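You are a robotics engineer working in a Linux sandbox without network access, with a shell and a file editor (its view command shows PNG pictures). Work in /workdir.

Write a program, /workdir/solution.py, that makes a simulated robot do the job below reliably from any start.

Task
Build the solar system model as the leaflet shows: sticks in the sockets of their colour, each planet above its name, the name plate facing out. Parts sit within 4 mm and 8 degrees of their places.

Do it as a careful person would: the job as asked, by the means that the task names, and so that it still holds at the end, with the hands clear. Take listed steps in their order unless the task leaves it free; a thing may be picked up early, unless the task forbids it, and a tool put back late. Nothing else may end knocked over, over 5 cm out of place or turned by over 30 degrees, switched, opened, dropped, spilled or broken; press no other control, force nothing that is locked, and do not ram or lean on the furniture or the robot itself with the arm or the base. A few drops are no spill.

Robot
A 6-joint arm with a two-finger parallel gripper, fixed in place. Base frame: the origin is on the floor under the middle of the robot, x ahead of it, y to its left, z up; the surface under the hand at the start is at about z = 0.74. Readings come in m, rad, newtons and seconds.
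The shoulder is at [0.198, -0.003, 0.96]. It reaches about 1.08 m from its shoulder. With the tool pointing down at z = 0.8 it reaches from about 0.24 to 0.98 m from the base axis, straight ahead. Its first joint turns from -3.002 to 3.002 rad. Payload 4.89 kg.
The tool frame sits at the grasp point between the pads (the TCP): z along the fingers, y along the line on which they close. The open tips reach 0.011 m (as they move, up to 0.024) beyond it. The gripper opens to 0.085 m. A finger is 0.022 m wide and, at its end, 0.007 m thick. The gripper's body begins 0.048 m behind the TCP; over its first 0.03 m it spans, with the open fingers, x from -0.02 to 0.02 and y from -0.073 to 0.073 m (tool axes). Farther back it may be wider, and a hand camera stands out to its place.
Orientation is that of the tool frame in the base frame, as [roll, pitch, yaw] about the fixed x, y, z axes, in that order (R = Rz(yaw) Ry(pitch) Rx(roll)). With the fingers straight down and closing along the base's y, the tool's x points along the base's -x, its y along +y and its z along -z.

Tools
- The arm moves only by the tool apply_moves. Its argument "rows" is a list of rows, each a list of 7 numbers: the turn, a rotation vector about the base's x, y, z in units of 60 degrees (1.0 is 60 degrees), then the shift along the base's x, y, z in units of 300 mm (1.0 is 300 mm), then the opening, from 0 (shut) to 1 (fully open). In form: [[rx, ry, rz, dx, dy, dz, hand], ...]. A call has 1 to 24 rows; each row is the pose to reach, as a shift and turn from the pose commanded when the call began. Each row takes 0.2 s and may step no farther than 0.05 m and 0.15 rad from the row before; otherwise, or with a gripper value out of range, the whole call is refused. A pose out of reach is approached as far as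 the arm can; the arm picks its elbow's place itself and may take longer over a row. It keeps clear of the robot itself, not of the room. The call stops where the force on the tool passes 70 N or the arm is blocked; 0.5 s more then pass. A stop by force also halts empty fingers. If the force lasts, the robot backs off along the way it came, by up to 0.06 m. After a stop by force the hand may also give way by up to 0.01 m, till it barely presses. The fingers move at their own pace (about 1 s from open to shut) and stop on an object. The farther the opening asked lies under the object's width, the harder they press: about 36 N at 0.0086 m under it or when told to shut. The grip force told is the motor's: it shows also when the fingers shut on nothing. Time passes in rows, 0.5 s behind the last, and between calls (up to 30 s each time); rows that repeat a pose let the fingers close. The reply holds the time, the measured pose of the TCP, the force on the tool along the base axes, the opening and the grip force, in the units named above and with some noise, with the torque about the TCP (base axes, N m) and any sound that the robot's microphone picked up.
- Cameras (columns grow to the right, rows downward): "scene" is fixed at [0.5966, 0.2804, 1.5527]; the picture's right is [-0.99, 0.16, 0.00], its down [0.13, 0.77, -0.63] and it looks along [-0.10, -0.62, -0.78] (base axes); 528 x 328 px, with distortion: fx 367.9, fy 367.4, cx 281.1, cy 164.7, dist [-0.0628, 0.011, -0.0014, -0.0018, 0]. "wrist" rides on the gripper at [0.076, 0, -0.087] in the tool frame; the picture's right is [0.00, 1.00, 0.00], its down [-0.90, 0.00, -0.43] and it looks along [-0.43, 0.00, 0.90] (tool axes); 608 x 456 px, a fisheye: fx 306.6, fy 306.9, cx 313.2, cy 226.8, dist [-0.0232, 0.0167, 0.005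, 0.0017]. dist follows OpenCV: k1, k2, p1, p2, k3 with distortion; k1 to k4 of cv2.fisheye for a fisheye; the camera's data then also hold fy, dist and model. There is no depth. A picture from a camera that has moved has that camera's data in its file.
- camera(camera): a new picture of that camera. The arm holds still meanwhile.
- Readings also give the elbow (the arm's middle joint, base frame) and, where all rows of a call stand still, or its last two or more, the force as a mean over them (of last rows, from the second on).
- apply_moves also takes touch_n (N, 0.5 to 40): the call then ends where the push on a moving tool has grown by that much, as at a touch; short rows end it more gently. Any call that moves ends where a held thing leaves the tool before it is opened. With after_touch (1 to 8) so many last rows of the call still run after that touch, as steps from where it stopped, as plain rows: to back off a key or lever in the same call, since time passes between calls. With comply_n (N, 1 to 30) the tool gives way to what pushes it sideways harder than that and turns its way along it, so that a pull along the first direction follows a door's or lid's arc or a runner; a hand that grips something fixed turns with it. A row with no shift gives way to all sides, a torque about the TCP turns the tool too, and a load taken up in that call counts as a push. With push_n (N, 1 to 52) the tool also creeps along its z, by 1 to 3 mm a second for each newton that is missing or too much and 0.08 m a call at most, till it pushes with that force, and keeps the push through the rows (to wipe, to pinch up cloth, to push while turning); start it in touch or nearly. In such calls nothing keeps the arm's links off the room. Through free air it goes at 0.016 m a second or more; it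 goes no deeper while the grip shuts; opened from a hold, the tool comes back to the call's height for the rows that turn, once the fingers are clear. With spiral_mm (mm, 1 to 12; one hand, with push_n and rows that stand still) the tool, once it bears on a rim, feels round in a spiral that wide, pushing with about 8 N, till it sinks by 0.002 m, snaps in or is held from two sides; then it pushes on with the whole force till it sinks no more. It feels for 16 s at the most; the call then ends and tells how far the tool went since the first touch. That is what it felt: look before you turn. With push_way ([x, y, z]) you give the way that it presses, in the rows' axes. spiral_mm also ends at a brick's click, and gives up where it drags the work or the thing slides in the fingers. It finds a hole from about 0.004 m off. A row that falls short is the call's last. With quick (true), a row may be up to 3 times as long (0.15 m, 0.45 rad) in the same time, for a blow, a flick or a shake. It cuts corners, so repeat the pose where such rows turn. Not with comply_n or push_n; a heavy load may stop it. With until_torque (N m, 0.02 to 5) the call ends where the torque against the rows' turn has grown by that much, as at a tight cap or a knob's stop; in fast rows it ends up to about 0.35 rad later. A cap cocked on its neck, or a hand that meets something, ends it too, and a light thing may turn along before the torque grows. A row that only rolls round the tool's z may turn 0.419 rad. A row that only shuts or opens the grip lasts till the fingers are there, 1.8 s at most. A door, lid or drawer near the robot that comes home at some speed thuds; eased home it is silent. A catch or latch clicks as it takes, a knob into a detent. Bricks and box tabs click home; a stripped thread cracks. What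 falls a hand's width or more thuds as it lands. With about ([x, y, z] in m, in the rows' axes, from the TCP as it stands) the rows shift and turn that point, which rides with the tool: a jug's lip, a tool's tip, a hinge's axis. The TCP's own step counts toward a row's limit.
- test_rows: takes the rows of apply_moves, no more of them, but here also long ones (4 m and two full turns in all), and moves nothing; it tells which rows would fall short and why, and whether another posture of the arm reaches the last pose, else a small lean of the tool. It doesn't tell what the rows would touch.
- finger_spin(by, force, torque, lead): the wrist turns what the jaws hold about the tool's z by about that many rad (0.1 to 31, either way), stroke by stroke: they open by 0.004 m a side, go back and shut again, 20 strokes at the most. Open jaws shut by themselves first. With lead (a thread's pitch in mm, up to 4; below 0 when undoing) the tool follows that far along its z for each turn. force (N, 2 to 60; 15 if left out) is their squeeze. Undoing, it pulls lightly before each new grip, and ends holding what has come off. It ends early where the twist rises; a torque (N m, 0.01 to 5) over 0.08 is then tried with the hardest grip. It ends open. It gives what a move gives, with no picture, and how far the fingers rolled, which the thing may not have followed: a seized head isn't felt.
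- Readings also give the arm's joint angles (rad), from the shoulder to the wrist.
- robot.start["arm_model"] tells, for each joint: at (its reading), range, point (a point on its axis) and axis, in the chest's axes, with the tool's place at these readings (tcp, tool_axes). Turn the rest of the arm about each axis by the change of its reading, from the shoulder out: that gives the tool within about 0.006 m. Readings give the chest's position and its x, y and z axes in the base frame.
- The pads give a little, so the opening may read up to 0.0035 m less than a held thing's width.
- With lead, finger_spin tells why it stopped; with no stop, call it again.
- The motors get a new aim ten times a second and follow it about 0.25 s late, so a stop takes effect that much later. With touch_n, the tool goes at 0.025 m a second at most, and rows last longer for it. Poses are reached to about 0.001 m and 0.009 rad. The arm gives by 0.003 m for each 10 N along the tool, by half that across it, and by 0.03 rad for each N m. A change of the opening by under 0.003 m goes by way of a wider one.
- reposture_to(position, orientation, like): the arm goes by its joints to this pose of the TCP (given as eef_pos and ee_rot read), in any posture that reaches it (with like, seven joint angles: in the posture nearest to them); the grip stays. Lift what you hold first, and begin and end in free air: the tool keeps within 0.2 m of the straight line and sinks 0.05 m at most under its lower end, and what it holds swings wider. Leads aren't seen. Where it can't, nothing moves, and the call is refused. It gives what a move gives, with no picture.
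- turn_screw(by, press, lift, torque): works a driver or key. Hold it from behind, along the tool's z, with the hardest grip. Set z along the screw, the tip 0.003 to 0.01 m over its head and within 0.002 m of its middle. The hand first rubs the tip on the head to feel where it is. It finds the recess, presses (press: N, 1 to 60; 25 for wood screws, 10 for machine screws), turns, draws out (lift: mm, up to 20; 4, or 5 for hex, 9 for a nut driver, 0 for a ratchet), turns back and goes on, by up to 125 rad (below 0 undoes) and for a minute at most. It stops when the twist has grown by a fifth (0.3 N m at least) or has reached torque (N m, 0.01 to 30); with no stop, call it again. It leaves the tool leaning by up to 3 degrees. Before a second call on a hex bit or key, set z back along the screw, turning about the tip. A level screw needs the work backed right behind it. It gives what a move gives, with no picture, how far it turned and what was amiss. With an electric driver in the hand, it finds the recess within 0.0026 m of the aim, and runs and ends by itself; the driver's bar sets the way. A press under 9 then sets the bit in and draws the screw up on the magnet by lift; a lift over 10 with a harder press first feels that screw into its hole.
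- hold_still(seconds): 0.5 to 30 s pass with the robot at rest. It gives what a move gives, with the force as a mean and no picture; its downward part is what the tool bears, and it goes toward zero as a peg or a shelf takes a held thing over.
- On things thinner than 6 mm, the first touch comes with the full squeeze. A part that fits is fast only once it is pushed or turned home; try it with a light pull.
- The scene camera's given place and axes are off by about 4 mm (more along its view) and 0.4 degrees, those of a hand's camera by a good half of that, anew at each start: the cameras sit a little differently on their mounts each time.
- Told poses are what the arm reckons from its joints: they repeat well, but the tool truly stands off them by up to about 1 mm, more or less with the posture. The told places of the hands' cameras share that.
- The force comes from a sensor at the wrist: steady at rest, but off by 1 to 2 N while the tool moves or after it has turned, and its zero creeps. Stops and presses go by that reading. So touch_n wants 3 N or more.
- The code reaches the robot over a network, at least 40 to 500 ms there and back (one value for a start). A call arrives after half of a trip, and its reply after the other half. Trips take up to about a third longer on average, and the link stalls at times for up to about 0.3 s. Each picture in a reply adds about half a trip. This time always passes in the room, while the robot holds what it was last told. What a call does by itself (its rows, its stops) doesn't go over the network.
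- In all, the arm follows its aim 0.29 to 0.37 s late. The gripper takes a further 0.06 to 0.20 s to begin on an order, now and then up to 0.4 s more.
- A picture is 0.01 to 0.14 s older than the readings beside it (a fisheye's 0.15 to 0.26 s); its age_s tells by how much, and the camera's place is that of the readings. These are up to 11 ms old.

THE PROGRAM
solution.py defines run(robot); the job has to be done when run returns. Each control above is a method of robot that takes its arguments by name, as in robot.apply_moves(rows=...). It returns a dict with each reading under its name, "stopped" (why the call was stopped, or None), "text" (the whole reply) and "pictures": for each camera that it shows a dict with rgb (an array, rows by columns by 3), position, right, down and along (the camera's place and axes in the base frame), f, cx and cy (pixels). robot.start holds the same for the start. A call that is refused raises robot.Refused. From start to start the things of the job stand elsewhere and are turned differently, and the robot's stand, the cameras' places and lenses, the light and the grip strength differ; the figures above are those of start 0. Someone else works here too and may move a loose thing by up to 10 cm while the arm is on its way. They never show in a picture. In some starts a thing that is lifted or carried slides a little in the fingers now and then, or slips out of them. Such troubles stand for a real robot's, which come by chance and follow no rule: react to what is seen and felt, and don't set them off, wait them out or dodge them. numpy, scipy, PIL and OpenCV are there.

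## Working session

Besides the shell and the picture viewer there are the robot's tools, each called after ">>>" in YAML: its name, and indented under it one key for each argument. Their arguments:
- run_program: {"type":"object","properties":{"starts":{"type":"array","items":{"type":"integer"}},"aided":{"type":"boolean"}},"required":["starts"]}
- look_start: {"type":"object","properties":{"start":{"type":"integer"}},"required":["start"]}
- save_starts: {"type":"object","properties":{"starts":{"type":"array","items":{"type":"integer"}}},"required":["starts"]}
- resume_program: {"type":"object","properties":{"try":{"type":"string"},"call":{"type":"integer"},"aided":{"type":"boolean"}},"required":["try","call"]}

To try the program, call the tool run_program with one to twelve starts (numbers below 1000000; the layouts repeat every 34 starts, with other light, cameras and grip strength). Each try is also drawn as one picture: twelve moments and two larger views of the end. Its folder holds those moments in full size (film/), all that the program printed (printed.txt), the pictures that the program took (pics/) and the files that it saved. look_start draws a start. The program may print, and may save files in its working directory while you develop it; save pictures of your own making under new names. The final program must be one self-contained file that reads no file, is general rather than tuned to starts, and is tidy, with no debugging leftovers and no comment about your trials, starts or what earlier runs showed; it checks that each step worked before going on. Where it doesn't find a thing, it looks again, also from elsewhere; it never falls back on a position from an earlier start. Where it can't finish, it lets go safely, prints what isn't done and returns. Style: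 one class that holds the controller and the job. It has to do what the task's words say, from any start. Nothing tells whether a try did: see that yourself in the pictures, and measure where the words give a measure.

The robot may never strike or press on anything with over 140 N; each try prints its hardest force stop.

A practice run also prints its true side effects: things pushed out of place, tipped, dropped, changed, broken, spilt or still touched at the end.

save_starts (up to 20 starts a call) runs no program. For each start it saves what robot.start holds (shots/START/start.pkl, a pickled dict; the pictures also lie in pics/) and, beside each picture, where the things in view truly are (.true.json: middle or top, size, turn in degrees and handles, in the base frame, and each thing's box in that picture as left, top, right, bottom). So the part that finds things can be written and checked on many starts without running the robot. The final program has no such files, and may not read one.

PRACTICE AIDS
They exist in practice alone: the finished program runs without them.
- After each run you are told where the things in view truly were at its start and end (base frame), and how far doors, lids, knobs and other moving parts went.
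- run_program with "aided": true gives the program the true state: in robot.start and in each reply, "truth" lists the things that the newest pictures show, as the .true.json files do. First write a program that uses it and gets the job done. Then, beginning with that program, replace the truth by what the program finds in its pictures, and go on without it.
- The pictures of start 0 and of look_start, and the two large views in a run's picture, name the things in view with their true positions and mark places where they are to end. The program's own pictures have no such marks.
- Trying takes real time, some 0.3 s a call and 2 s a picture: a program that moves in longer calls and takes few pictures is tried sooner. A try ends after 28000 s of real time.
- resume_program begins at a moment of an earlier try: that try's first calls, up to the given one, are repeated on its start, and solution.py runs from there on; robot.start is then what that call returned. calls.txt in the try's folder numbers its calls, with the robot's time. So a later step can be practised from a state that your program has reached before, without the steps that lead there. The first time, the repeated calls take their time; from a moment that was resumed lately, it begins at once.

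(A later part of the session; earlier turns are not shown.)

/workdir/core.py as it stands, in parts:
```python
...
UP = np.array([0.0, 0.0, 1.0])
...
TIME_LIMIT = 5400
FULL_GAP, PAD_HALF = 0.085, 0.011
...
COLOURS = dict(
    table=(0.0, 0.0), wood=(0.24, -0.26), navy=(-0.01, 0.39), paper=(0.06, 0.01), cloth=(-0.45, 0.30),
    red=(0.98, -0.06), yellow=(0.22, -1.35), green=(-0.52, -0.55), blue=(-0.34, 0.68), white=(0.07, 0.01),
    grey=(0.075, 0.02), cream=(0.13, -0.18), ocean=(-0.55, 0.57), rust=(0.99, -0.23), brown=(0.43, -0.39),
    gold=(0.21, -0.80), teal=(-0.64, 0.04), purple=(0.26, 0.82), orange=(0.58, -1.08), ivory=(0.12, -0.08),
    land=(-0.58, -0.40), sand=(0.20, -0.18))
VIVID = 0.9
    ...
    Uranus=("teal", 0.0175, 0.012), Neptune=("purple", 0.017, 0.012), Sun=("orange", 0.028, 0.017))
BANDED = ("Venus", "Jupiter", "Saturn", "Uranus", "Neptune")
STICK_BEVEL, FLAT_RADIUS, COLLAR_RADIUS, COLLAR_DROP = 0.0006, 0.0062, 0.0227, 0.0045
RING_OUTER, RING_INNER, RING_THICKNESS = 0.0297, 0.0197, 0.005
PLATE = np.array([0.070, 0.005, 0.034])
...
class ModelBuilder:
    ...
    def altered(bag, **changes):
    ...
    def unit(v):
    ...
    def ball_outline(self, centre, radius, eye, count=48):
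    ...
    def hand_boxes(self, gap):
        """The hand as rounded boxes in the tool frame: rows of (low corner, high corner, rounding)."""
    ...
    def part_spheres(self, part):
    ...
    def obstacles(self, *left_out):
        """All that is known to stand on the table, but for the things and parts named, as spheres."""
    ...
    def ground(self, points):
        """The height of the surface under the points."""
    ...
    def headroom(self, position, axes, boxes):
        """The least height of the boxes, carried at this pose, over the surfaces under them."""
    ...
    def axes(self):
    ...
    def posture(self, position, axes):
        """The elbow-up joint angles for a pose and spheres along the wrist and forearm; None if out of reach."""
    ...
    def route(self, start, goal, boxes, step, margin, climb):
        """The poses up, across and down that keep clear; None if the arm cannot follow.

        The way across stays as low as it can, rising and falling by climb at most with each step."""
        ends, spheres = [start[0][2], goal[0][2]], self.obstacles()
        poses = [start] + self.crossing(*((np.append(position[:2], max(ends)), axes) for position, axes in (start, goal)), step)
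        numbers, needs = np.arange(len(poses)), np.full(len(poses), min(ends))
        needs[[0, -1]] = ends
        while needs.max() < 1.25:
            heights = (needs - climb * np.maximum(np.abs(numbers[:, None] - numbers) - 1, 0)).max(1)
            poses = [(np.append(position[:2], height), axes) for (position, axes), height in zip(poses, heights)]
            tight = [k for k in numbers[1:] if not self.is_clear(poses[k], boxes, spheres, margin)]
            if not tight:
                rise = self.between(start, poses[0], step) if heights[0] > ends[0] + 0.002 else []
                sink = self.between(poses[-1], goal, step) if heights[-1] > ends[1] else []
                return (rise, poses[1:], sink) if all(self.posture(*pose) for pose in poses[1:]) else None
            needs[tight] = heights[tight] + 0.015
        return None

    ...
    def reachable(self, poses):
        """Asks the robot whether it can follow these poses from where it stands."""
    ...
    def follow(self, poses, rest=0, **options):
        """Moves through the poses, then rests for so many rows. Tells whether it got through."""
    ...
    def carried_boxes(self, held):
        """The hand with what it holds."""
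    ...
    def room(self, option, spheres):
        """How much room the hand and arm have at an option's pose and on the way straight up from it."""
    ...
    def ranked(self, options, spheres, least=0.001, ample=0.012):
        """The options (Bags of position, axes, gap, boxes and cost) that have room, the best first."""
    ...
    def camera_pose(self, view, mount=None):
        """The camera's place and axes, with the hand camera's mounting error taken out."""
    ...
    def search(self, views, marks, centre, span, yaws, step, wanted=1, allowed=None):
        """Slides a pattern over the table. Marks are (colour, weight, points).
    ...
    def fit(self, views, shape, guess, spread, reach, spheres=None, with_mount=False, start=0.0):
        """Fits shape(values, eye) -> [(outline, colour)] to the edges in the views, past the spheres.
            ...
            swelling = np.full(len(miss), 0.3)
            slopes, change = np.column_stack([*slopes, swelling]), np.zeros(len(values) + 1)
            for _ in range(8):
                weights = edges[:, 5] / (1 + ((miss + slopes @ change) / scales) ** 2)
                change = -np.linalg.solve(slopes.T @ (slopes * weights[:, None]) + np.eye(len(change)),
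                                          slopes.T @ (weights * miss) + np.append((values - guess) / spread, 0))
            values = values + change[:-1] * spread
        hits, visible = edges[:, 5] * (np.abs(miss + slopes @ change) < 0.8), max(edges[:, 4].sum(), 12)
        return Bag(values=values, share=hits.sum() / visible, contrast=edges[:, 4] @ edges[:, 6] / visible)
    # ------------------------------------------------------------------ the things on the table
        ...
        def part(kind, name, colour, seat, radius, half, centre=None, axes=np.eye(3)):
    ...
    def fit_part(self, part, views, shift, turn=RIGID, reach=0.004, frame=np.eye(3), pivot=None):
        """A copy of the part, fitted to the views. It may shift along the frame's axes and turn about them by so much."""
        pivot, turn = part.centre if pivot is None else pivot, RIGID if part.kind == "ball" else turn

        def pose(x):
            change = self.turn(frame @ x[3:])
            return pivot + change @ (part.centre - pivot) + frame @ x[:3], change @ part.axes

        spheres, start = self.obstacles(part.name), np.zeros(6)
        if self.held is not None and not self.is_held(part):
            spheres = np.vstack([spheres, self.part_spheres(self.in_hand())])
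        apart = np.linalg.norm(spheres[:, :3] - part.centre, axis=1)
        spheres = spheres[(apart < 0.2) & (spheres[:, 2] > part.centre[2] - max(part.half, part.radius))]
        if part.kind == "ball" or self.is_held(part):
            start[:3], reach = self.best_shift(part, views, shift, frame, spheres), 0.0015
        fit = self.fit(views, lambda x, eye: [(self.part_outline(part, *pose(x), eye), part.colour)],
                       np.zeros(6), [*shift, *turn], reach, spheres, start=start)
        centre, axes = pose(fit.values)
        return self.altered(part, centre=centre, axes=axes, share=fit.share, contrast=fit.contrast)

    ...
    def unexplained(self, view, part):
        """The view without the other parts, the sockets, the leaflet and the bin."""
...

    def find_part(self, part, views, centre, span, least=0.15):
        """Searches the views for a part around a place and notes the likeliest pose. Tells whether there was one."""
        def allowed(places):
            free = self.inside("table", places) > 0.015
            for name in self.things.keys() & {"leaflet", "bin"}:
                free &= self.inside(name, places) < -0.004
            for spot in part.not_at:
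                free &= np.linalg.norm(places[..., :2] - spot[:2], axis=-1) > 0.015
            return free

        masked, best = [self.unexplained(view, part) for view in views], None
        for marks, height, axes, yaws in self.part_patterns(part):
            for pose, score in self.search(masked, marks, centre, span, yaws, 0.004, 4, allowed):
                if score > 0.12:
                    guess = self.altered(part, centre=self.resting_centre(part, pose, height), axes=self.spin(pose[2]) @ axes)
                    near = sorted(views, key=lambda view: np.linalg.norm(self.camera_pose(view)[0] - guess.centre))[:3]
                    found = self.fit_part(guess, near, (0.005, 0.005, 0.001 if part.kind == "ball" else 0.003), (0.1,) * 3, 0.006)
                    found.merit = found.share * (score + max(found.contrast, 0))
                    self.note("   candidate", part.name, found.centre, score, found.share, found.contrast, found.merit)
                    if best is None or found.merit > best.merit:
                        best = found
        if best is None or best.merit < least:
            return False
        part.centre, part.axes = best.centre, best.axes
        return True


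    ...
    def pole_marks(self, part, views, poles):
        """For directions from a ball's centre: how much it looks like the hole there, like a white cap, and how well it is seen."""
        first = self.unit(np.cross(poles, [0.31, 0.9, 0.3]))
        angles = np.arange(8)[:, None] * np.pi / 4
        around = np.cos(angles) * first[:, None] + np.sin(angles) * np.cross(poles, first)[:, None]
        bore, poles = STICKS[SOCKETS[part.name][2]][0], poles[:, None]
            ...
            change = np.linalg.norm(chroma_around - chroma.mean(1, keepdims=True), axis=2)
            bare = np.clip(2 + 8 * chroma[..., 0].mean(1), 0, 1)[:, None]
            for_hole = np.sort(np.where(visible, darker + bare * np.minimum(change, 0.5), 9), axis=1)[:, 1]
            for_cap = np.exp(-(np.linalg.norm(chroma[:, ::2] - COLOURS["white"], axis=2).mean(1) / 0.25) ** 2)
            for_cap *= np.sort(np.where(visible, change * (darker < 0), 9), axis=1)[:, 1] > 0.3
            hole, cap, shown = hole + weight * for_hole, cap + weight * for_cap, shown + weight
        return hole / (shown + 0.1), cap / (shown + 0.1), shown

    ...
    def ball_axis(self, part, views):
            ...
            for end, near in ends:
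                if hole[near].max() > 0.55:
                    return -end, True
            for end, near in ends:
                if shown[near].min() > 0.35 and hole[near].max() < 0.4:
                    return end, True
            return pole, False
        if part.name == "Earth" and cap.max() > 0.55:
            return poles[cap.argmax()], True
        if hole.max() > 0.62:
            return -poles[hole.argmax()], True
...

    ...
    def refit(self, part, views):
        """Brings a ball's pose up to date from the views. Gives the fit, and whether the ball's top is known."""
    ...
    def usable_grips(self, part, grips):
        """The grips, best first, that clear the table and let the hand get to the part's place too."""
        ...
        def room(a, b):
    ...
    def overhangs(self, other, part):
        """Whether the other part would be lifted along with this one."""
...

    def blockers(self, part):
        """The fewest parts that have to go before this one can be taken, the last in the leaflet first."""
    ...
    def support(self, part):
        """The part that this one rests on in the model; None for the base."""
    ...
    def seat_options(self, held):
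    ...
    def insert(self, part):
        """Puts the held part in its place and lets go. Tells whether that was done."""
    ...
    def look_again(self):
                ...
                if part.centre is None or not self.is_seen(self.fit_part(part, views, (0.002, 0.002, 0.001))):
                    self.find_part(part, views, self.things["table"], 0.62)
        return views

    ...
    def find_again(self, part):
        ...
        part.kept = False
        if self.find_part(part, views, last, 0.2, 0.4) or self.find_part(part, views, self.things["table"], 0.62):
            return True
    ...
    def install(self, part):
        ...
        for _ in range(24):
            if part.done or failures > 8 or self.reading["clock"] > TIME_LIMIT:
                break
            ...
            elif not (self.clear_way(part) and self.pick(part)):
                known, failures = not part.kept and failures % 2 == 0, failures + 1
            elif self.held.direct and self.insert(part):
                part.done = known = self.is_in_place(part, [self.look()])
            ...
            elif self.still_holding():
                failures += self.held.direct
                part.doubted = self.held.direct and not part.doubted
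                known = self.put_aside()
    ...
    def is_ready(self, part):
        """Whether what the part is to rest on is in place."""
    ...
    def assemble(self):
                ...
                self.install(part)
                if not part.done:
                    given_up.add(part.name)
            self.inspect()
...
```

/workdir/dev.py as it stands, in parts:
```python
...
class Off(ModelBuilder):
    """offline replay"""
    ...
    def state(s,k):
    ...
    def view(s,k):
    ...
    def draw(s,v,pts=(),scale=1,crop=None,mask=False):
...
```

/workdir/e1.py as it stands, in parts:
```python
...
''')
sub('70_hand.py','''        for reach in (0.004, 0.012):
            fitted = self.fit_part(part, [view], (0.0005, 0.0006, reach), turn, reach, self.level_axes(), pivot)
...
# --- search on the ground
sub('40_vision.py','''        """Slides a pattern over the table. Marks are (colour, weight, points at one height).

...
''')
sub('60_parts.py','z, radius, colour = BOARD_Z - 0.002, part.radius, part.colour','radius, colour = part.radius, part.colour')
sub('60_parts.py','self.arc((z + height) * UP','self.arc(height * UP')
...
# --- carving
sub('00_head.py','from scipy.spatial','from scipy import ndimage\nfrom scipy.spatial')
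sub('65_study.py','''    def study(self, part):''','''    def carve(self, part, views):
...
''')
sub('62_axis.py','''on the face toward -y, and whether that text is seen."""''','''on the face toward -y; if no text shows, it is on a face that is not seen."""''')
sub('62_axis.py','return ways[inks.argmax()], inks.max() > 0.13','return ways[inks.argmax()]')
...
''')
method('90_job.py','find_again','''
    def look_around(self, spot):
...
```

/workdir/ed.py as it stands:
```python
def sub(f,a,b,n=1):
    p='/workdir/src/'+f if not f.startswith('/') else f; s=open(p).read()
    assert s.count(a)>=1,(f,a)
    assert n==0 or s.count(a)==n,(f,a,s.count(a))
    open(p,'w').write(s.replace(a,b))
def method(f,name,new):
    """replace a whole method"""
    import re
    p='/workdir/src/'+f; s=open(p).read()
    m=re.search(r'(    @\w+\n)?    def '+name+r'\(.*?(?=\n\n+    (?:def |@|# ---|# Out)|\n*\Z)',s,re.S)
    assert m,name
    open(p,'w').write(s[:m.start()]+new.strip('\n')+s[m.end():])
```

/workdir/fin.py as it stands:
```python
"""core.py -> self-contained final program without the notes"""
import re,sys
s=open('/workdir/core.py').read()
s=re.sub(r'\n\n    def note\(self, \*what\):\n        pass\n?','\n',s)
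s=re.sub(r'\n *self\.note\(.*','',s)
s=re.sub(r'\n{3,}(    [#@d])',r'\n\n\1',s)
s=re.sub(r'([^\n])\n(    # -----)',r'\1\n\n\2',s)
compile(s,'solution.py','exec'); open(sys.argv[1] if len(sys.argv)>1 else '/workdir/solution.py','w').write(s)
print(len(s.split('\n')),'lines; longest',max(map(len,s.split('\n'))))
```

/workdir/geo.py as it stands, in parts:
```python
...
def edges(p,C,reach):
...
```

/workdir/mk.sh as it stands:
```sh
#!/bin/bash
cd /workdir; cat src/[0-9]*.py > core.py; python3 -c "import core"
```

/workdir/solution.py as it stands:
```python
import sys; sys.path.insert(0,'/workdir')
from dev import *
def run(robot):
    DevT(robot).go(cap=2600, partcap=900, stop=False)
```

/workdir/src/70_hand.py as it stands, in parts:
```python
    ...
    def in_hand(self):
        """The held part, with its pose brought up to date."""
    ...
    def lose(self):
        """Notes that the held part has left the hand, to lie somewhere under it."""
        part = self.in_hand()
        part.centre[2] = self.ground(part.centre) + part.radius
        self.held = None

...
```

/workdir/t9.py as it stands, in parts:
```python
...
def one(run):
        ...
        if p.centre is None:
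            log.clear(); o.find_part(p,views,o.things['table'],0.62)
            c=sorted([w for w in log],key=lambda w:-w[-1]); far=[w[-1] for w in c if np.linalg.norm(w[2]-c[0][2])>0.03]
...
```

```bash
cd /workdir && cp core.py core_024.py && cat > e2.py <<'E'
from ed import *
sub('00_head.py','''    land=(-0.58, -0.40), sand=(0.20, -0.18))''','''    land=(-0.58, -0.40), sand=(0.20, -0.18), hole=(0.30, -0.39))''')
sub('00_head.py','''BANDED = ("Venus", "Jupiter", "Saturn", "Uranus", "Neptune")
''','''BANDED = ("Venus", "Jupiter", "Saturn", "Uranus", "Neptune")
DULL = ("Mercury", "Venus", "Jupiter")
''')
sub('62_axis.py','''            bare = np.clip(2 + 8 * chroma[..., 0].mean(1), 0, 1)[:, None]
            for_hole = np.sort(np.where(visible, darker + bare * np.minimum(change, 0.5), 9), axis=1)[:, 1]
''','''            bare = np.exp(-((chroma.mean(1) - COLOURS["hole"]) ** 2).sum(1, keepdims=True) / 0.35 ** 2)
            for_hole = np.sort(np.where(visible, darker * (1 + bare) / 2 + bare * np.minimum(change, 1), 9), axis=1)[:, 1]
''')
sub('62_axis.py','''        return hole / (shown + 0.1), cap / (shown + 0.1), shown''','''        return hole / (shown + 0.1) / (0.65 if part.name in DULL else 0.35), cap / (shown + 0.1) / 0.55, shown''')
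sub('62_axis.py','''"""For directions from a ball's centre: how much it looks like the hole there, like a white cap, and how well it is seen."""''',
'''"""For directions from a ball's centre: whether it shows the hole or a white cap there (over 1), and how well."""''')
sub('62_axis.py','hole[near].max() > 0.55:','hole[near].max() > 1:')
sub('62_axis.py','hole[near].max() < 0.4:','hole[near].max() < 0.7:')
sub('62_axis.py','cap.max() > 0.55:','cap.max() > 1:')
sub('62_axis.py','hole.max() > 0.62:','hole.max() > 1:')

# false candidates
sub('40_vision.py','''        return Bag(values=values, share=hits.sum() / visible, contrast=edges[:, 4] @ edges[:, 6] / visible)''',
'''        return Bag(values=values, share=hits.sum() / visible, contrast=edges[:, 4] @ edges[:, 6] / visible, visible=visible)''')
sub('60_parts.py','share=fit.share, contrast=fit.contrast)','share=fit.share, contrast=fit.contrast, visible=fit.visible)')
sub('60_parts.py','''                    found.merit = found.share * (score + max(found.contrast, 0))
''','''                    found.merit = found.share * (score + max(found.contrast, 0)) * min(found.visible / 80, 1) ** 0.6
                    found.merit /= 1 + 2 * max(np.linalg.norm(found.centre[:2] - centre[:2]) - 0.2, 0)
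''')
sub('60_parts.py','''    def find_part(self, part, views, centre, span, least=0.15):
        """Searches the views for a part around a place and notes the likeliest pose. Tells whether there was one."""''',
'''    def find_part(self, part, views, centre, span=None, least=0.08):
        """Searches the views for a part around a place, or all over the table, and notes the likeliest pose."""''')
sub('60_parts.py','''        masked, best = [self.unexplained(view, part) for view in views], None
''','''        masked, best = [self.unexplained(view, part) for view in views], None
        area = (centre, span) if span else (self.things["table"], 0.62)
''')
sub('60_parts.py','self.search(masked, marks, centre, span, yaws, 0.004, 4, allowed)','self.search(masked, marks, *area, yaws, 0.004, 4, allowed)')
sub('90_job.py','''                    self.find_part(part, views, self.things["table"], 0.62)
        return views''','''                    self.find_part(part, views, self.things["tray"] if part.centre is None else part.centre)
        return views''')
sub('90_job.py','or self.find_part(part, views, self.things["table"], 0.62):','or self.find_part(part, views, last):')
sub('90_job.py','''                self.find_part(part, views, self.things["table"], 0.62)
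        for _''','''                self.find_part(part, views, self.things["tray"])
        for _''')

# far reach
method('30_motion.py','travel','''
    def plan(self, goal, gap):
        """The legs of a way to a pose. An empty hand goes across level where it can; a part is carried slowly and low.

        From far out, the way may first lead straight in toward the robot."""
        start, boxes, legs = (self.position, self.axes), self.carried_boxes(self.held), None
        if self.held is None:
            boxes = np.vstack([boxes, self.hand_boxes(gap)[:8]])
            legs = self.route(start, goal, boxes, 0.04, 0.02, 0)
        legs = legs or self.route(start, goal, boxes, 0.025, 0.025, 0.03)
        outward = (start[0] - self.arm.hub) * [1, 1, 0]
        if legs is None and np.linalg.norm(outward) > 0.7:
            inward = self.route(start, (start[0] - outward + 0.6 * self.unit(outward), start[1]), boxes, 0.025, 0.02, 0.03)
            onward = inward and self.route(inward[1][-1], goal, boxes, 0.025, 0.025, 0.03)
            legs = onward and (inward[0], inward[1] + onward[0] + onward[1], onward[2])
        return legs

    def travel(self, position, axes, gap=FULL_GAP, onward=0.0):
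        """Goes to a pose over all that is in the way, if the arm can also go on down from there by so much.

        An empty hand opens to the gap on the way."""
        legs = self.posture(position, axes) and self.plan((position, axes), gap)
        if legs is None or not self.reachable([*legs[0], *legs[1], *legs[2], (position - onward * UP, axes)]):
            return False
        rise, across, sink = legs
        if self.held is None and gap != self.opening:
            if rise and not self.follow(rise):
                return False
            rise, across, self.opening = [], across + across[-1:] * (5 - len(across)), gap
        return self.follow(rise + across + sink, rest=2)
''')
sub('30_motion.py','if all(self.posture(*pose) for pose in poses[1:]) else None','if all(self.posture(*pose) for pose in rise + poses[1:]) else None')

# blocked seats
method('70_hand.py','blockers','''
    def hindered(self, part):
        """The options that other parts rule out, if those leave no room at a part's place or none to take hold of it."""
        grips = self.grips(part)
        holds = {tuple(np.round([*grip.held.centre, *grip.held.axes[:, 2]], 3)): grip for grip in grips if grip.held.direct}
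        places = [self.altered(option, cost=grip.cost) for grip in holds.values() for option in self.seat_options(grip.held)]
        if places and not any(self.ranked(places, self.obstacles(part.name))):
            return places
        if any(self.usable_grips(part, grips)):
            return []
        return [grip for grip in grips if not grip.held.direct and self.headroom(grip.position, grip.axes, grip.boxes) > 0.001]

    def blockers(self, part):
        """The fewest parts that have to go before this one can be put in its place, the last in the leaflet first."""
        others = [other for other in self.parts if other is not part and other.centre is not None]
        spheres = [self.part_spheres(other) for other in others]
        options = islice(self.ranked(self.hindered(part), self.obstacles(*(other.name for other in self.parts))), 0, 1500, 3)
        choices = [(option.cost, [other for other, own in zip(others, spheres) if self.room(option, own) < 0.002])
                   for option in options]

        def with_load(blocking):
            names = {other.name for other in blocking}
            for other in self.parts:
                if other.done and self.support(other) and self.support(other).name in names:
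                    names.add(other.name)
            return [other for other in reversed(self.parts) if other.name in names]

        blocking = min(choices, key=lambda choice: choice[0] + 5 * len(with_load(choice[1])), default=(0, []))[1]
        return with_load(blocking + [other for other in others if self.overhangs(other, part)])
''')
sub('90_job.py','''            if part.done or failures > 8 or self.reading["clock"] > TIME_LIMIT:''','''            if part.done or failures > 8 or not self.is_ready(part) or self.reading["clock"] > TIME_LIMIT:''')
sub('90_job.py','elif self.held.direct and self.insert(part):','elif self.held.direct and self.is_ready(part) and self.insert(part):')
sub('90_job.py','failures += self.held.direct\n','failures += 1 if self.held.direct else 0.5\n')
sub('90_job.py','''known, failures = not part.kept and failures % 2 == 0, failures + 1''','''known, failures = not part.kept and failures % 2 < 1, failures + 1''')
sub('90_job.py','''                if not part.done:
                    given_up''','''                if self.is_ready(part) and not part.done:
                    given_up''')
E
python3 e2.py && ./mk.sh && sed -i "s/o.find_part(p,views,o.things\['table'\],0.62)/o.find_part(p,views,o.things['tray'])/" t9.py && (time python3 t26.py | tail -40)
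```

```text
018_start1 101 5 Mercury moved 0.1 ang 0 share 0.72->0.72 dz -0.5 hover 4.1 0.28 False False
018_start3 63 2 Earth moved 0.1 ang 7 share 0.81->0.85 dz -1.2 hover 0.7 0.90 True True
018_start3 81 2 Jupiter moved 4.0 ang 10 share 0.61->0.73 dz -0.4 hover 0.1 0.67 True True
018_start3 84 2 Jupiter moved 4.1 ang 0 share 0.60->0.71 dz -0.3 hover 0.1 0.75 True True
018_start3 88 2 Jupiter moved 79.4 ang 109 share 0.79->0.34 dz 0.8 hover 3.1 0.11 True False
018_start3 94 2 Jupiter moved 3.7 ang 0 share 0.55->0.75 dz -0.7 hover 0.6 0.69 True True
018_start3 102 2 Jupiter moved 3.5 ang 0 share 0.59->0.78 dz -0.8 hover 0.4 0.75 True True
020_start47 99 2 Venus moved 41.1 ang 172 share 0.91->0.42 dz -0.4 hover 2.9 0.20 True False
020_start47 115 2 Jupiter moved 1.7 ang 0 share 0.67->0.82 dz -0.8 hover 0.2 0.73 True True
020_start47 151 2 Jupiter moved 1.1 ang 0 share 0.75->0.77 dz -0.8 hover 0.5 0.77 True True
020_start47 162 2 Jupiter moved 3.2 ang 0 share 0.57->0.75 dz -0.7 hover 0.0 0.81 True True
021_start12 81 3 Mercury moved 32.4 ang 158 share 0.80->0.39 dz 0.1 hover 4.7 0.23 True False
021_start12 85 2 Mercury moved 0.3 ang 126 share 0.71->0.67 dz -1.0 hover 0.4 0.74 True False
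021_start50 46 3 Mercury moved 0.1 ang 69 share 0.94->0.95 dz -0.9 hover 0.4 0.77 True False
021_start50 58 5 Mercury moved 0.1 ang 70 share 0.83->0.82 dz -0.8 hover 0.1 0.83 True False
021_start50 99 3 Saturn moved 75.3 ang 0 share 0.46->0.37 dz -1.1 hover 0.3 0.29 True False
021_start50 116 2 Jupiter moved 0.1 ang 0 share 0.70->0.70 dz -0.9 hover 1.3 0.56 True True
021_start50 206 2 Sun moved 0.4 ang 4 share 0.92->0.91 dz -2.2 hover 1.5 0.77 True True
023_start110 46 2 Mercury moved 1.0 ang 0 share 0.74->0.78 dz 0.1 hover 0.3 0.81 True True
023_start110 84 2 Jupiter moved 3.1 ang 0 share 0.63->0.65 dz -0.2 hover 0.1 0.54 True True
023_start110 95 2 Jupiter moved 1.1 ang 0 share 0.52->0.49 dz -0.8 hover 2.7 0.53 True True
023_start110 106 2 Jupiter moved 3.2 ang 0 share 0.58->0.63 dz -0.4 hover 0.9 0.58 True True
023_start110 122 2 Jupiter moved 0.1 ang 0 share 0.75->0.75 dz -0.4 hover 1.8 0.52 True True
023_start117 120 2 Jupiter moved 3.2 ang 0 share 0.53->0.71 dz -1.3 hover 1.1 0.45 True True
024_start117 52 2 Mercury moved 0.0 ang 0 share 0.66->0.66 dz 0.2 hover 1.3 0.75 True True
024_start122 127 5 Sun moved 0.0 ang 159 share 0.74->0.74 dz -1.4 hover 0.5 0.96 False True
024_start122 141 5 Sun moved 0.0 ang 86 share 0.67->0.67 dz -1.5 hover 0.4 0.90 False True
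024_start122 152 5 Sun moved 0.1 ang 9 share 0.82->0.82 dz -0.8 hover 0.5 0.81 False True
243
[[ 0.6078  0.0639 -2.0786  0.1357]
 [ 0.6866  0.131  -1.5312  0.1493]
 [ 0.8403  0.3003 -0.6878  0.2623]
 [ 0.9454  0.7633 -0.0678  0.9478]
 [ 0.9808  1.943   0.4824  1.3028]]
real	1m55.147s
user	2m47.958s
sys	0m4.480s
```

```bash
cd /workdir && cat > t36.py <<'E'
from dev import *
o=Off('021_start12'); o.state(85); p=[p for p in o.parts if p.name=='Mercury'][0]; vs=[]
print(p.centre,p.axes[:,2])
for k in (85,86):
    vs.append(o.view(k)); f,sure=o.refit(p,vs)
import vw
cv2.imwrite('v/a.png',np.hstack([o.draw(v,[o.ball_outline(p.centre,p.radius,o.camera_pose(v)[0])],5,(p.centre,400)) for v in vs]))
E
python3 t36.py; grep -a "v8[4-7]\]" runs/021_start12/log.txt | cut -c1-200; python3 t9.py 024_start107 024_start117 023_start107 017_start15 012_start24 012_start8 013_start26 024_start104 024_start122 | cut -c1-250
```

```text
[0.7739 0.076  0.75  ] [ 0.4855 -0.8342  0.2617]
    marks 0.1973 [ 0.1725  0.3079 -0.9357] 0.0000 [0.0258 0.     0.9997] 0.0000 [0. 0. 1.]
  refit Mercury 1 [0.7845 0.0617 0.75  ] [ 0.4855 -0.8342  0.2617] False 0.3062 0.1034
    marks 0.1911 [ 0.3182 -0.8769 -0.3603] 0.0000 [0.0258 0.     0.9997] 0.0000 [0. 0. 1.]
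  refit Mercury 2 [0.7877 0.0553 0.75  ] [-0.1788 -0.9002  0.397 ] False 0.6749 0.3701
[617s v84]   hover [0.7525 0.0994 0.7496] [ 0.      0.0001 -0.    ] [ 0.3662 -0.7132 -0.5977] 0.7500 0.4452
[620s v84]   at grip [ 0.0004 -0.      0.0001] [0.3, -0.3, 0.6]
[622s v84]   shut 0.0220 [0.3, -0.4, 0.3]
[626s v84] set down Mercury [0.7694 0.0836 0.7691] (array([-0.4081, -0.2356,  0.    ]), np.float64(-1.0471975511965974)) 0.0400
[630s v84]   down [ 0.      0.0002 -0.001 ] [-0.1, -0.2, 0.5]
[636s v85]     marks 0.0984 [-0.4433  0.2399 -0.8637] 0.0000 [0.0258 0.     0.9997] 0.0000 [0. 0. 1.]
[636s v85]   refit Mercury 1 [0.7733 0.0774 0.749 ] [ 0.4855 -0.8342  0.2617] False 0.4348 0.0125
[636s v85]    candidate Mercury [0.7876 0.0553 0.7502] 0.5247 0.6042 0.3560 0.5320
[636s v85]    candidate Mercury [0.8587 0.1844 0.7504] 0.2413 0.3379 0.0821 0.1093
[636s v85]     marks 1.1056 [-0.0379  0.2716 -0.9617] 0.0000 [0.0258 0.     0.9997] 0.0000 [0. 0. 1.]
[636s v85]   refit Mercury 1 [0.7879 0.0546 0.7487] [-0.0379  0.2716 -0.9617] True 0.6514 0.3543
[639s v86]     marks 1.0978 [-0.0011  0.2193 -0.9757] 0.0000 [0.0258 0.     0.9997] 0.0000 [0. 0. 1.]
[639s v86]   refit Mercury 2 [0.7878 0.0551 0.7498] [-0.0011  0.2193 -0.9757] True 0.7114 0.3715
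[642s v86] grip Mercury [0.7878 0.0654 0.7677] (array([-0.5236, -0.0026,  0.    ]), np.float64(-1.5659180302827065)) room 0.0400 gap 0.0340 direct False [ 0.6293 -0.     -0.7771]
[642s v87]   hover [0.7878 0.0547 0.7498] [-0.0001 -0.0004 -0.    ] [-0.0011  0.2193 -0.9757] 0.7403 0.3205
[646s v87]   at grip [-0.0003  0.0004 -0.0002] [-0.5, -0.3, -0.1]
[647s v87]   shut 0.0212 [-0.4, 0.0, 0.6]
[652s v87] set down Mercury [0.7961 0.0633 0.7674] (array([0.6703, 0.1182, 0.    ]), np.float64(-1.3962634015954638)) 0.0309
[656s v87]   down [ 0.0001 -0.0008 -0.0003] [-0.5, 0.6, 0.5]
024_start107 Mar e-1 1.62/0.00|[[0.45, -0.14], [0.54, 0.3], [0.45, 0.3]]|Mer e-1 0.40/0.16|Ear e-1 0.70/0.00|Ven e-1 1.71/0.13|Sat e-1 1.21/0.08|Jup e-1 0.78/0.11|Nep e-1 1.86/0.00|Ura e-1 1.64/0.00|Sun e-1 1.57/0.00
024_start117 Mar e-1 1.51/0.00|[[0.15, -0.15], [0.18, 0.04], [0.26, 0.39]]|Mer e-1 0.39/0.23|Ear e-1 0.65/0.00|Ven e-1 1.58/0.16|Sat e-1 0.53/0.08|Jup e-1 0.70/0.17|Nep e-1 1.62/0.09|Ura e-1 1.23/0.00|Sun e-1 1.42/0.00
023_start107 Mar e-1 1.70/0.00|[[0.45, -0.14], [0.39, 0.3], [0.17, 0.04]]|Mer e-1 0.48/0.07|Ear e-1 0.77/0.00|Ven e-1 1.66/0.15|Sat e-1 1.24/0.08|Jup e-1 0.76/0.12|Nep e-1 1.85/0.00|Ura e-1 1.68/0.00|Sun e-1 1.61/0.00
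017_start15 Mar e1 1.64/0.00|[[0.15, -0.15], [0.19, 0.03], [0.18, 0.39]]|Mer e1 0.45/0.27|Ear e0 0.79/0.00|Ven e0 1.43/0.18|Sat e1 0.60/0.04|Jup e2 0.83/0.16|Nep e-1 1.78/0.10|Ura e1 1.34/0.00|Sun e-1 1.55/0.00
012_start24 Mar e1 1.34/0.00|[[0.46, -0.06], [0.13, 0.05], [0.38, 0.38]]|Mer e1 0.47/0.16|Ear e1 1.23/0.00|Ven e1 1.68/0.17|Sat e3 0.63/0.07|Jup e1 0.75/0.20|Nep e-1 1.87/0.00|Ura e2 1.75/0.00|Sun e-1 1.43/0.00
012_start8 Mar e0 1.77/0.00|[[0.15, -0.21], [0.17, 0.06], [0.48, 0.37]]|Mer e1 0.39/0.12|Ear e1 0.84/0.06|Ven e1 1.15/0.19|Sat e2 0.38/0.06|Jup e1 0.72/0.19|Nep e-1 1.42/0.00|Ura e1 1.33/0.00|Sun e-1 1.69/0.00
013_start26 Mar e0 1.74/0.08|[[0.39, -0.25], [0.13, 0.02], [0.28, 0.4]]|Mer e1 0.44/0.14|Ear e0 0.67/0.00|Ven e1 1.06/0.16|Sat e0 1.05/0.07|Jup e1 0.80/0.14|Nep e-1 1.82/0.00|Ura e1 1.67/0.00|Sun e-1 1.60/0.00
024_start104 Mar e-1 1.36/0.00|[[0.46, -0.12], [0.56, 0.37], [-0.2, 0.04]]|Mer e-1 1.34/0.16|Ear e-1 0.85/0.00|Ven e-1 1.37/0.12|Sat e-1 0.67/0.08|Jup e-1 0.70/0.14|Nep e-1 1.53/0.00|Ura e-1 1.84/0.00|Sun e-1 1.48/0.00
024_start122 Mar e-1 1.52/0.00|[[0.22, -0.38], [-0.32, 0.08], [-0.31, 0.03]]|Mer e-1 0.89/0.17|Ear e-1 0.65/0.00|Ven e-1 1.35/0.14|Sat e-1 0.63/0.08|Jup e-1 0.70/0.15|Nep e-1 1.47/0.10|Ura e-1 1.34/0.00|Sun e-1 1.44/0.00
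```

View /workdir/v/a.png

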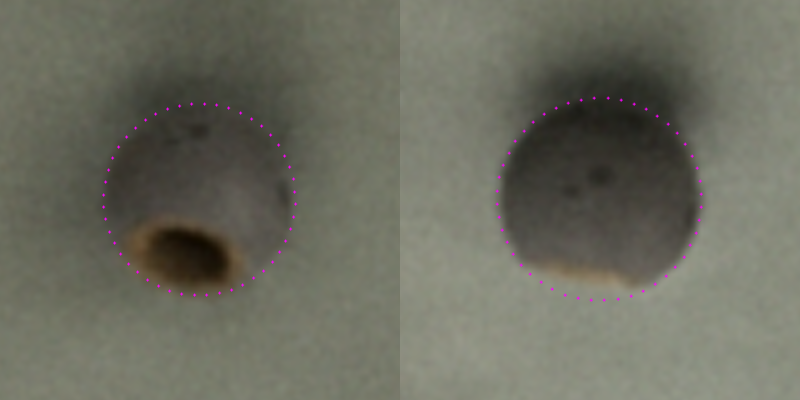

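```bash
cd /workdir && cat > e2.py <<'E'
from ed import *
sub('70_hand.py','''        """Notes that the held part has left the hand, to lie somewhere under it."""
        part = self.in_hand()
        part.centre[2] = self.ground(part.centre) + part.radius
''','''        """Notes that the held part has left the hand. A big ball's height will not tell whether it landed upright."""
        part = self.in_hand()
        part.centre[2] = self.ground(part.centre) + part.radius
        part.doubted = part.radius - part.half < 0.001
''')
E
python3 e2.py && ./mk.sh && python3 fin.py /tmp/s.py && awk 'length>120{print FNR": "$0}' /tmp/s.py | wc -l && awk 'length>120{print $0}' /tmp/s.py
```

```text
1920 lines; longest 144
94
TRIALS = np.array([(0, 0), (2, 0), (-2, 0), (0, 2), (0, -2), (4, 0), (-4, 0), (2, 2), (-2, -2), (2, -2), (-2, 2)]) / 1000
        v = np.array([axis[1] * u[2] - axis[2] * u[1], axis[2] * u[0] - axis[0] * u[2], axis[0] * u[1] - axis[1] * u[0]])
        corners = np.array([(1, 1, -1), (1, -1, -1), (1, -1, 1), (-1, -1, 1), (-1, 1, 1), (-1, 1, -1)]) * sides * size / 2
        return np.column_stack([self.arc(np.asarray(centre, float), axis, radius, count)[:, :3], np.full(count, thickness)])
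                spheres += [self.hoop(self.socket_spot(socket, RIM_Z - d), UP, radius, 0.0033, 10) for d in (0.003, 0.009, 0.016)]
                spheres += [self.hoop([x, y, CUP_Z - d], UP, STICKS[colour][0] + 0.002, 0.0033, 10) for d in (0.003, 0.01)]
        poses = [start] + self.crossing(*((np.append(position[:2], max(ends)), axes) for position, axes in (start, goal)), step)
            rows.append(np.array([*last / np.radians(60), *(position - origin[0]) / 0.3, self.opening / FULL_GAP]).tolist())
        poses = [pose for ends in zip([origin, *poses], poses) for pose in self.between(*ends, 0.046)] + [poses[-1]] * rest
            inward = self.route(start, (start[0] - outward + 0.6 * self.unit(outward), start[1]), boxes, 0.025, 0.02, 0.03)
                   sharp=cv2.GaussianBlur(rgb, (0, 0), 0.6), chroma=logs[..., [0, 2]] - logs[..., [1]], light=logs.mean(2),
        pad = [(0.011, y, z), (0.011, y + 0.008, z), (0.011, y + 0.015, z - 0.013), (0.011, y + 0.015, z - 0.04), (0.011, y, z - 0.04)]
        palm = [(0.021, 0.0, -0.053), (0.021, 0.025, -0.053), (0.03, 0.04, -0.075), (0.03, 0.04, -0.1), (0.03, 0.0, -0.1)]
        dots = [((colour, round(z / 0.004) * 0.004), weight / len(spots), (x, y)) for colour, weight, spots in marks for x, y, z in spots]
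            score = sum(weight * layers[layer][i:i + size, j:j + size] for (layer, weight, _), (i, j) in zip(dots, cells))
        return pixels, normal, shown if spheres is None else shown * self.in_sight(self.camera_pose(view)[0], outline[:, :3], spheres)
        slope = np.linalg.norm(self.sample(view.sharp, pixels + normal) - self.sample(view.sharp, pixels - normal), axis=2)
        return Bag(values=values, share=hits.sum() / visible, contrast=edges[:, 4] @ edges[:, 6] / visible, visible=visible)
            return marks + [(colour, 0.25, np.array([self.socket_spot(n, RIM_Z - 0.004) for n in SOCKETS if SOCKETS[n][2] == colour]))
            return sheet + discs + [("table", 0.3, np.column_stack([np.linspace(-0.2, 0.2, 9), np.full((9, 2), (-0.015, TABLE_Z))]))]
            return [("table", weight, rim(size + grown, TABLE_Z, 14)) for weight, grown in ((0.5, -0.3), (1.5, -0.04), (-2.5, 0.04), (-1, 0.2))]
                    rims += [self.arc(top, UP, 0.0051 + extra, 12), self.arc(top, UP, 0.009 + 1.5 * extra, 10, top - eye, 1.4)]
            corners = self.leaflet_spots(np.array([-1, 1, 1, -1]) * LEAFLET_WIDTH / 2, np.array([0, 0, 1, 1]) * LEAFLET_HEIGHT)
        """Takes the table's colour in the hand camera as the reference for all others, and matches the scene camera to it."""
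        for turn, pitch, rise in ((2.6, 0, 0), (1.3, 0, 0.04), (0, 0, 0), (0, -0.4, 0.08), (-1.3, 0, 0), (-2.6, 0, 0.04)):
            return Bag(kind=kind, name=name, colour=colour, seat=seat, radius=radius, half=half, centre=centre, axes=axes,
        ring = part("ring", "ring", "cream", "Saturn", RING_OUTER, RING_THICKNESS / 2, self.place_in(tray, [0, PEDESTAL_Y, 0.7585]))
        grid = np.array(list(product(*(np.arange(-count, count + 1) / 1000 for count in np.round(1500 * np.array(shift))))))
        """A copy of the part, fitted to the views. It may shift along the frame's axes and turn about them by so much."""
        """The ways in which a part may lie, lean or stand: (marks, height of its centre over the ground, axes, yaws to try)."""
        heights = {colour: CUP_Z + np.sqrt(ball.radius ** 2 - (radius + 0.0007) ** 2) for colour, (radius, _) in STICKS.items()}
                    guess = self.altered(part, centre=self.resting_centre(part, pose, height), axes=self.spin(pose[2]) @ axes)
                    found = self.fit_part(guess, near, (0.005, 0.005, 0.001 if part.kind == "ball" else 0.003), (0.1,) * 3, 0.006)
        spheres = spheres[np.linalg.norm(np.cross(spheres[:, :3] - eye, ray), axis=1) < spheres[:, 3] + 1.2 * part.radius]
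        """For directions from a ball's centre: whether it shows the hole or a white cap there (over 1), and how well."""
            light_around, chroma_around, facing_around = self.surface(view, part, part.centre + part.radius * normals, normals)
            for_hole = np.sort(np.where(visible, darker * (1 + bare) / 2 + bare * np.minimum(change, 1), 9), axis=1)[:, 1]
                smooth = np.column_stack([x ** a * y ** b * z ** c for a in range(5) for b in range(5 - a) for c in range(5 - a - b)])
        axis = max(self.unit(axis + 0.06 * self.directions(60) * np.linspace(0.2, 1, 3)[:, None, None]).reshape(-1, 3), key=explained)
        """The plate's axes with its text upright on the face toward -y; if no text shows, it is on a face that is not seen."""
        strip = np.array([(x, -PLATE[1] / 2, z) for x in np.linspace(-0.025, 0.025, 40) for z in (0.0045, 0.006, 0.0075)])
        ways = sorted((part.axes * signs for signs in ((1, 1, 1), (-1, -1, 1), (-1, 1, -1), (1, -1, -1))), key=lambda axes: axes[2, 2] < -0.5)
            inks[number] = max((light[facing > 0.3].std() for light, _, facing in seen if (facing > 0.3).mean() > 0.6), default=0.1)
                    option = Bag(position=eye - axes @ CAMERA, axes=axes, gap=FULL_GAP, boxes=boxes, cost=cost + 0.4 * rank)
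                    if self.headroom(option.position, axes, boxes) > 0.018 and self.in_sight(eye, part.centre[None], others)[0]:
        """The axes of a ball that is left with its top this way: it drops on to its flat foot if that is nearly down."""
        points = np.array([self.plane(part.centre, int(size / step) + 10, step, z) for z in TABLE_Z + np.arange(0.001, 0.03 + 2 * size, step)])
            total, weights = total + weight * np.log(0.05 + self.sample(self.likeness(view, part.colour), pixels)), weights + weight
            for view in self.side_views(part, part.axes[:, 2] * (-1 if part.name in BANDED and part.axes[2, 2] > 0 else 1)):
        guesses = [part, self.fit_part(part, views[:1], (0.005, 0.005, 0.001), (0.01, 0.01, 0.1), 0.008), self.carve(part, views)]
            part.centre, part.axes = fitted.centre, self.plate_axes(fitted, views) if part.kind == "plate" else fitted.axes
        first = np.arctan2(toward[1], toward[0]) if np.hypot(*toward[:2]) > 0.5 else self.lean_and_heading(self.position, self.axes)[1]
        return filter(None, (self.look_at(part, first + np.radians([side, side - 20, side + 20]), 0.35, 0.65) for side in (0, 90, 180, 270)))
        views = [self.look_at(part, np.radians(np.arange(0, 360, 30)), 0, 0.3 if ball else 0.5) or self.view_from_above(expected)]
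        """Points of a part to have between the pads: rows of (point, how far the tips may pass it, whether it is near the top)."""
            return [(part.centre + (part.half - down) * axis, min(0.018, 2 * part.half - 0.04), 0.005 < down < 0.02) for down in downs]
        return [(part.centre - COLLAR_DROP * axis * (part.name == "Saturn"), 0.018 if part.kind == "ball" else 0.006, True)]
                ends += [(9 + 3 * lean(side) - 100 * min((tips @ side).min() + 0.003, 0), side, False) for side in (flat, -flat)]
        costs = np.where(upright, 8 * tilts, 3 + 4 * tilts) + np.where(on_cup, 10 * hole_hidden, 99 * tips_too_low) + 0.5 * np.abs(pitches)
                            tips = (spot - part.centre) @ tool + [(edge - aside, 0, depth) for edge in (-PAD_HALF, PAD_HALF)]
                                held = Bag(part=part, centre=(part.centre - position) @ tool, axes=tool.T @ axes, width=width,
                                options += [Bag(position=position, axes=tool, boxes=boxes[gap], gap=gap, held=held, cost=cost + 0.7 * rank)
        """Where on the pads a point can be taken with the tips above the ground: rows of (from the middle, from the tip, cost)."""
        aside, most = np.sign(pitch) * (PAD_HALF - from_edge), min(deepest, (height - from_edge * slope) / np.cos(pitch))
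        """Pushes on the end of a lying stick that bring it more into the open: rows of (gain, end, direction of the stick, stroke)."""
            end, far, along = part.centre - part.half * axis, part.centre + part.half * axis, self.unit(axis * [1, 1, 0])
        for gain, end, along, stroke in self.strokes(part, spheres) if part.kind == "stick" and abs(part.axes[2, 2]) < 0.3 else []:
                if all(self.clearance(spot, axes, boxes, spheres) > 0.001 and self.headroom(spot, axes, boxes) > 0.001 for spot in way):
                    options.append(Bag(position=position, axes=axes, gap=0, boxes=boxes, cost=abs(share) - 200 * gain, stroke=stroke))
        """The options that other parts rule out, if those leave no room at a part's place or none to take hold of it."""
        holds = {tuple(np.round([*grip.held.centre, *grip.held.axes[:, 2]], 3)): grip for grip in grips if grip.held.direct}
        places = [self.altered(option, cost=grip.cost) for grip in holds.values() for option in self.seat_options(grip.held)]
        return [grip for grip in grips if not grip.held.direct and self.headroom(grip.position, grip.axes, grip.boxes) > 0.001]
        options = islice(self.ranked(self.hindered(part), self.obstacles(*(other.name for other in self.parts))), 0, 1500, 3)
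        """Lowers the open hand to a grip; for a thin part, until the finger tips feel the ground. Tells whether it got there."""
        grip = self.go_over(self.usable_grips(part, self.grips(part)), 0.034 + (part.radius if part.kind == "ball" else 0.018))
                self.held = self.squared(self.altered(grip.held, centre=(part.centre - self.position) @ self.axes, axes=inner))
        """Measures how the held part sits between the fingers now; it may have slid down. Tells whether it was seen there."""
        firm, slid = (self.fit_part(self.altered(part, centre=part.centre - down * UP), [view], (0.0006, 0.0006, spread), turn,
                                    frame=self.level_axes(), pivot=pivot) for down, spread in ((0, 0.0015), (0.014, 0.008)))
        return centre + under.centre - self.seat(under)[0] + (under.kind == "stick") * under.half * (under.axes[:, 2] - UP)
        if fit.share > 0.5 and (under is None or np.linalg.norm((fit.values - self.things["base"])[:3] * [1, 1, 0.1]) > 0.001):
            return self.fit_part(part, views, (0.0007, 0.0007, 0.0002), (0.012, 0.012, 0.001), pivot=part.centre - part.half * part.axes[:, 2])
            rise = entry + 0.022 + dict(stick=0.018 + 0.5 * part.half + part.radius, ball=part.radius, ring=0.01, plate=0)[part.kind]
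        """Places so high over the bare table with room all round, near the hand and well within reach, each with a cost."""
        spheres = np.vstack([self.part_spheres(part) for part in self.parts if part.centre is not None and part is not self.held.part])
        """Whether the held part, if let go at this pose, can be taken again nearly as well as with nothing around it."""
        part = self.altered(self.held.part, centre=option.position + option.axes @ self.held.centre, axes=option.axes @ self.held.axes)
        rooms = [(centre, (np.linalg.norm(spheres[:, :3] - centre, axis=1) - spheres[:, 3]).min(initial=1.0)) for centre in self.on_cups(ball)]
        """Stands the held part on a free place, turned as its grip was meant for; a ball that would roll goes on a cup."""
                if self.is_seen(fitted) and np.linalg.norm(fitted.centre - seated.centre) < 0.004 and fitted.axes[2, 2] > np.cos(0.12):
                part.done = np.linalg.norm((part.centre - self.seat(part)[0])[:2]) < 0.008 and self.is_in_place(part, [])
        """Makes room for the hand: pushes a lying stick into the open or stands other parts aside. Tells whether it is still seen."""
        return next((part for part in self.parts if self.is_ready(part) and not part.done and part.name not in given_up), None)
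```

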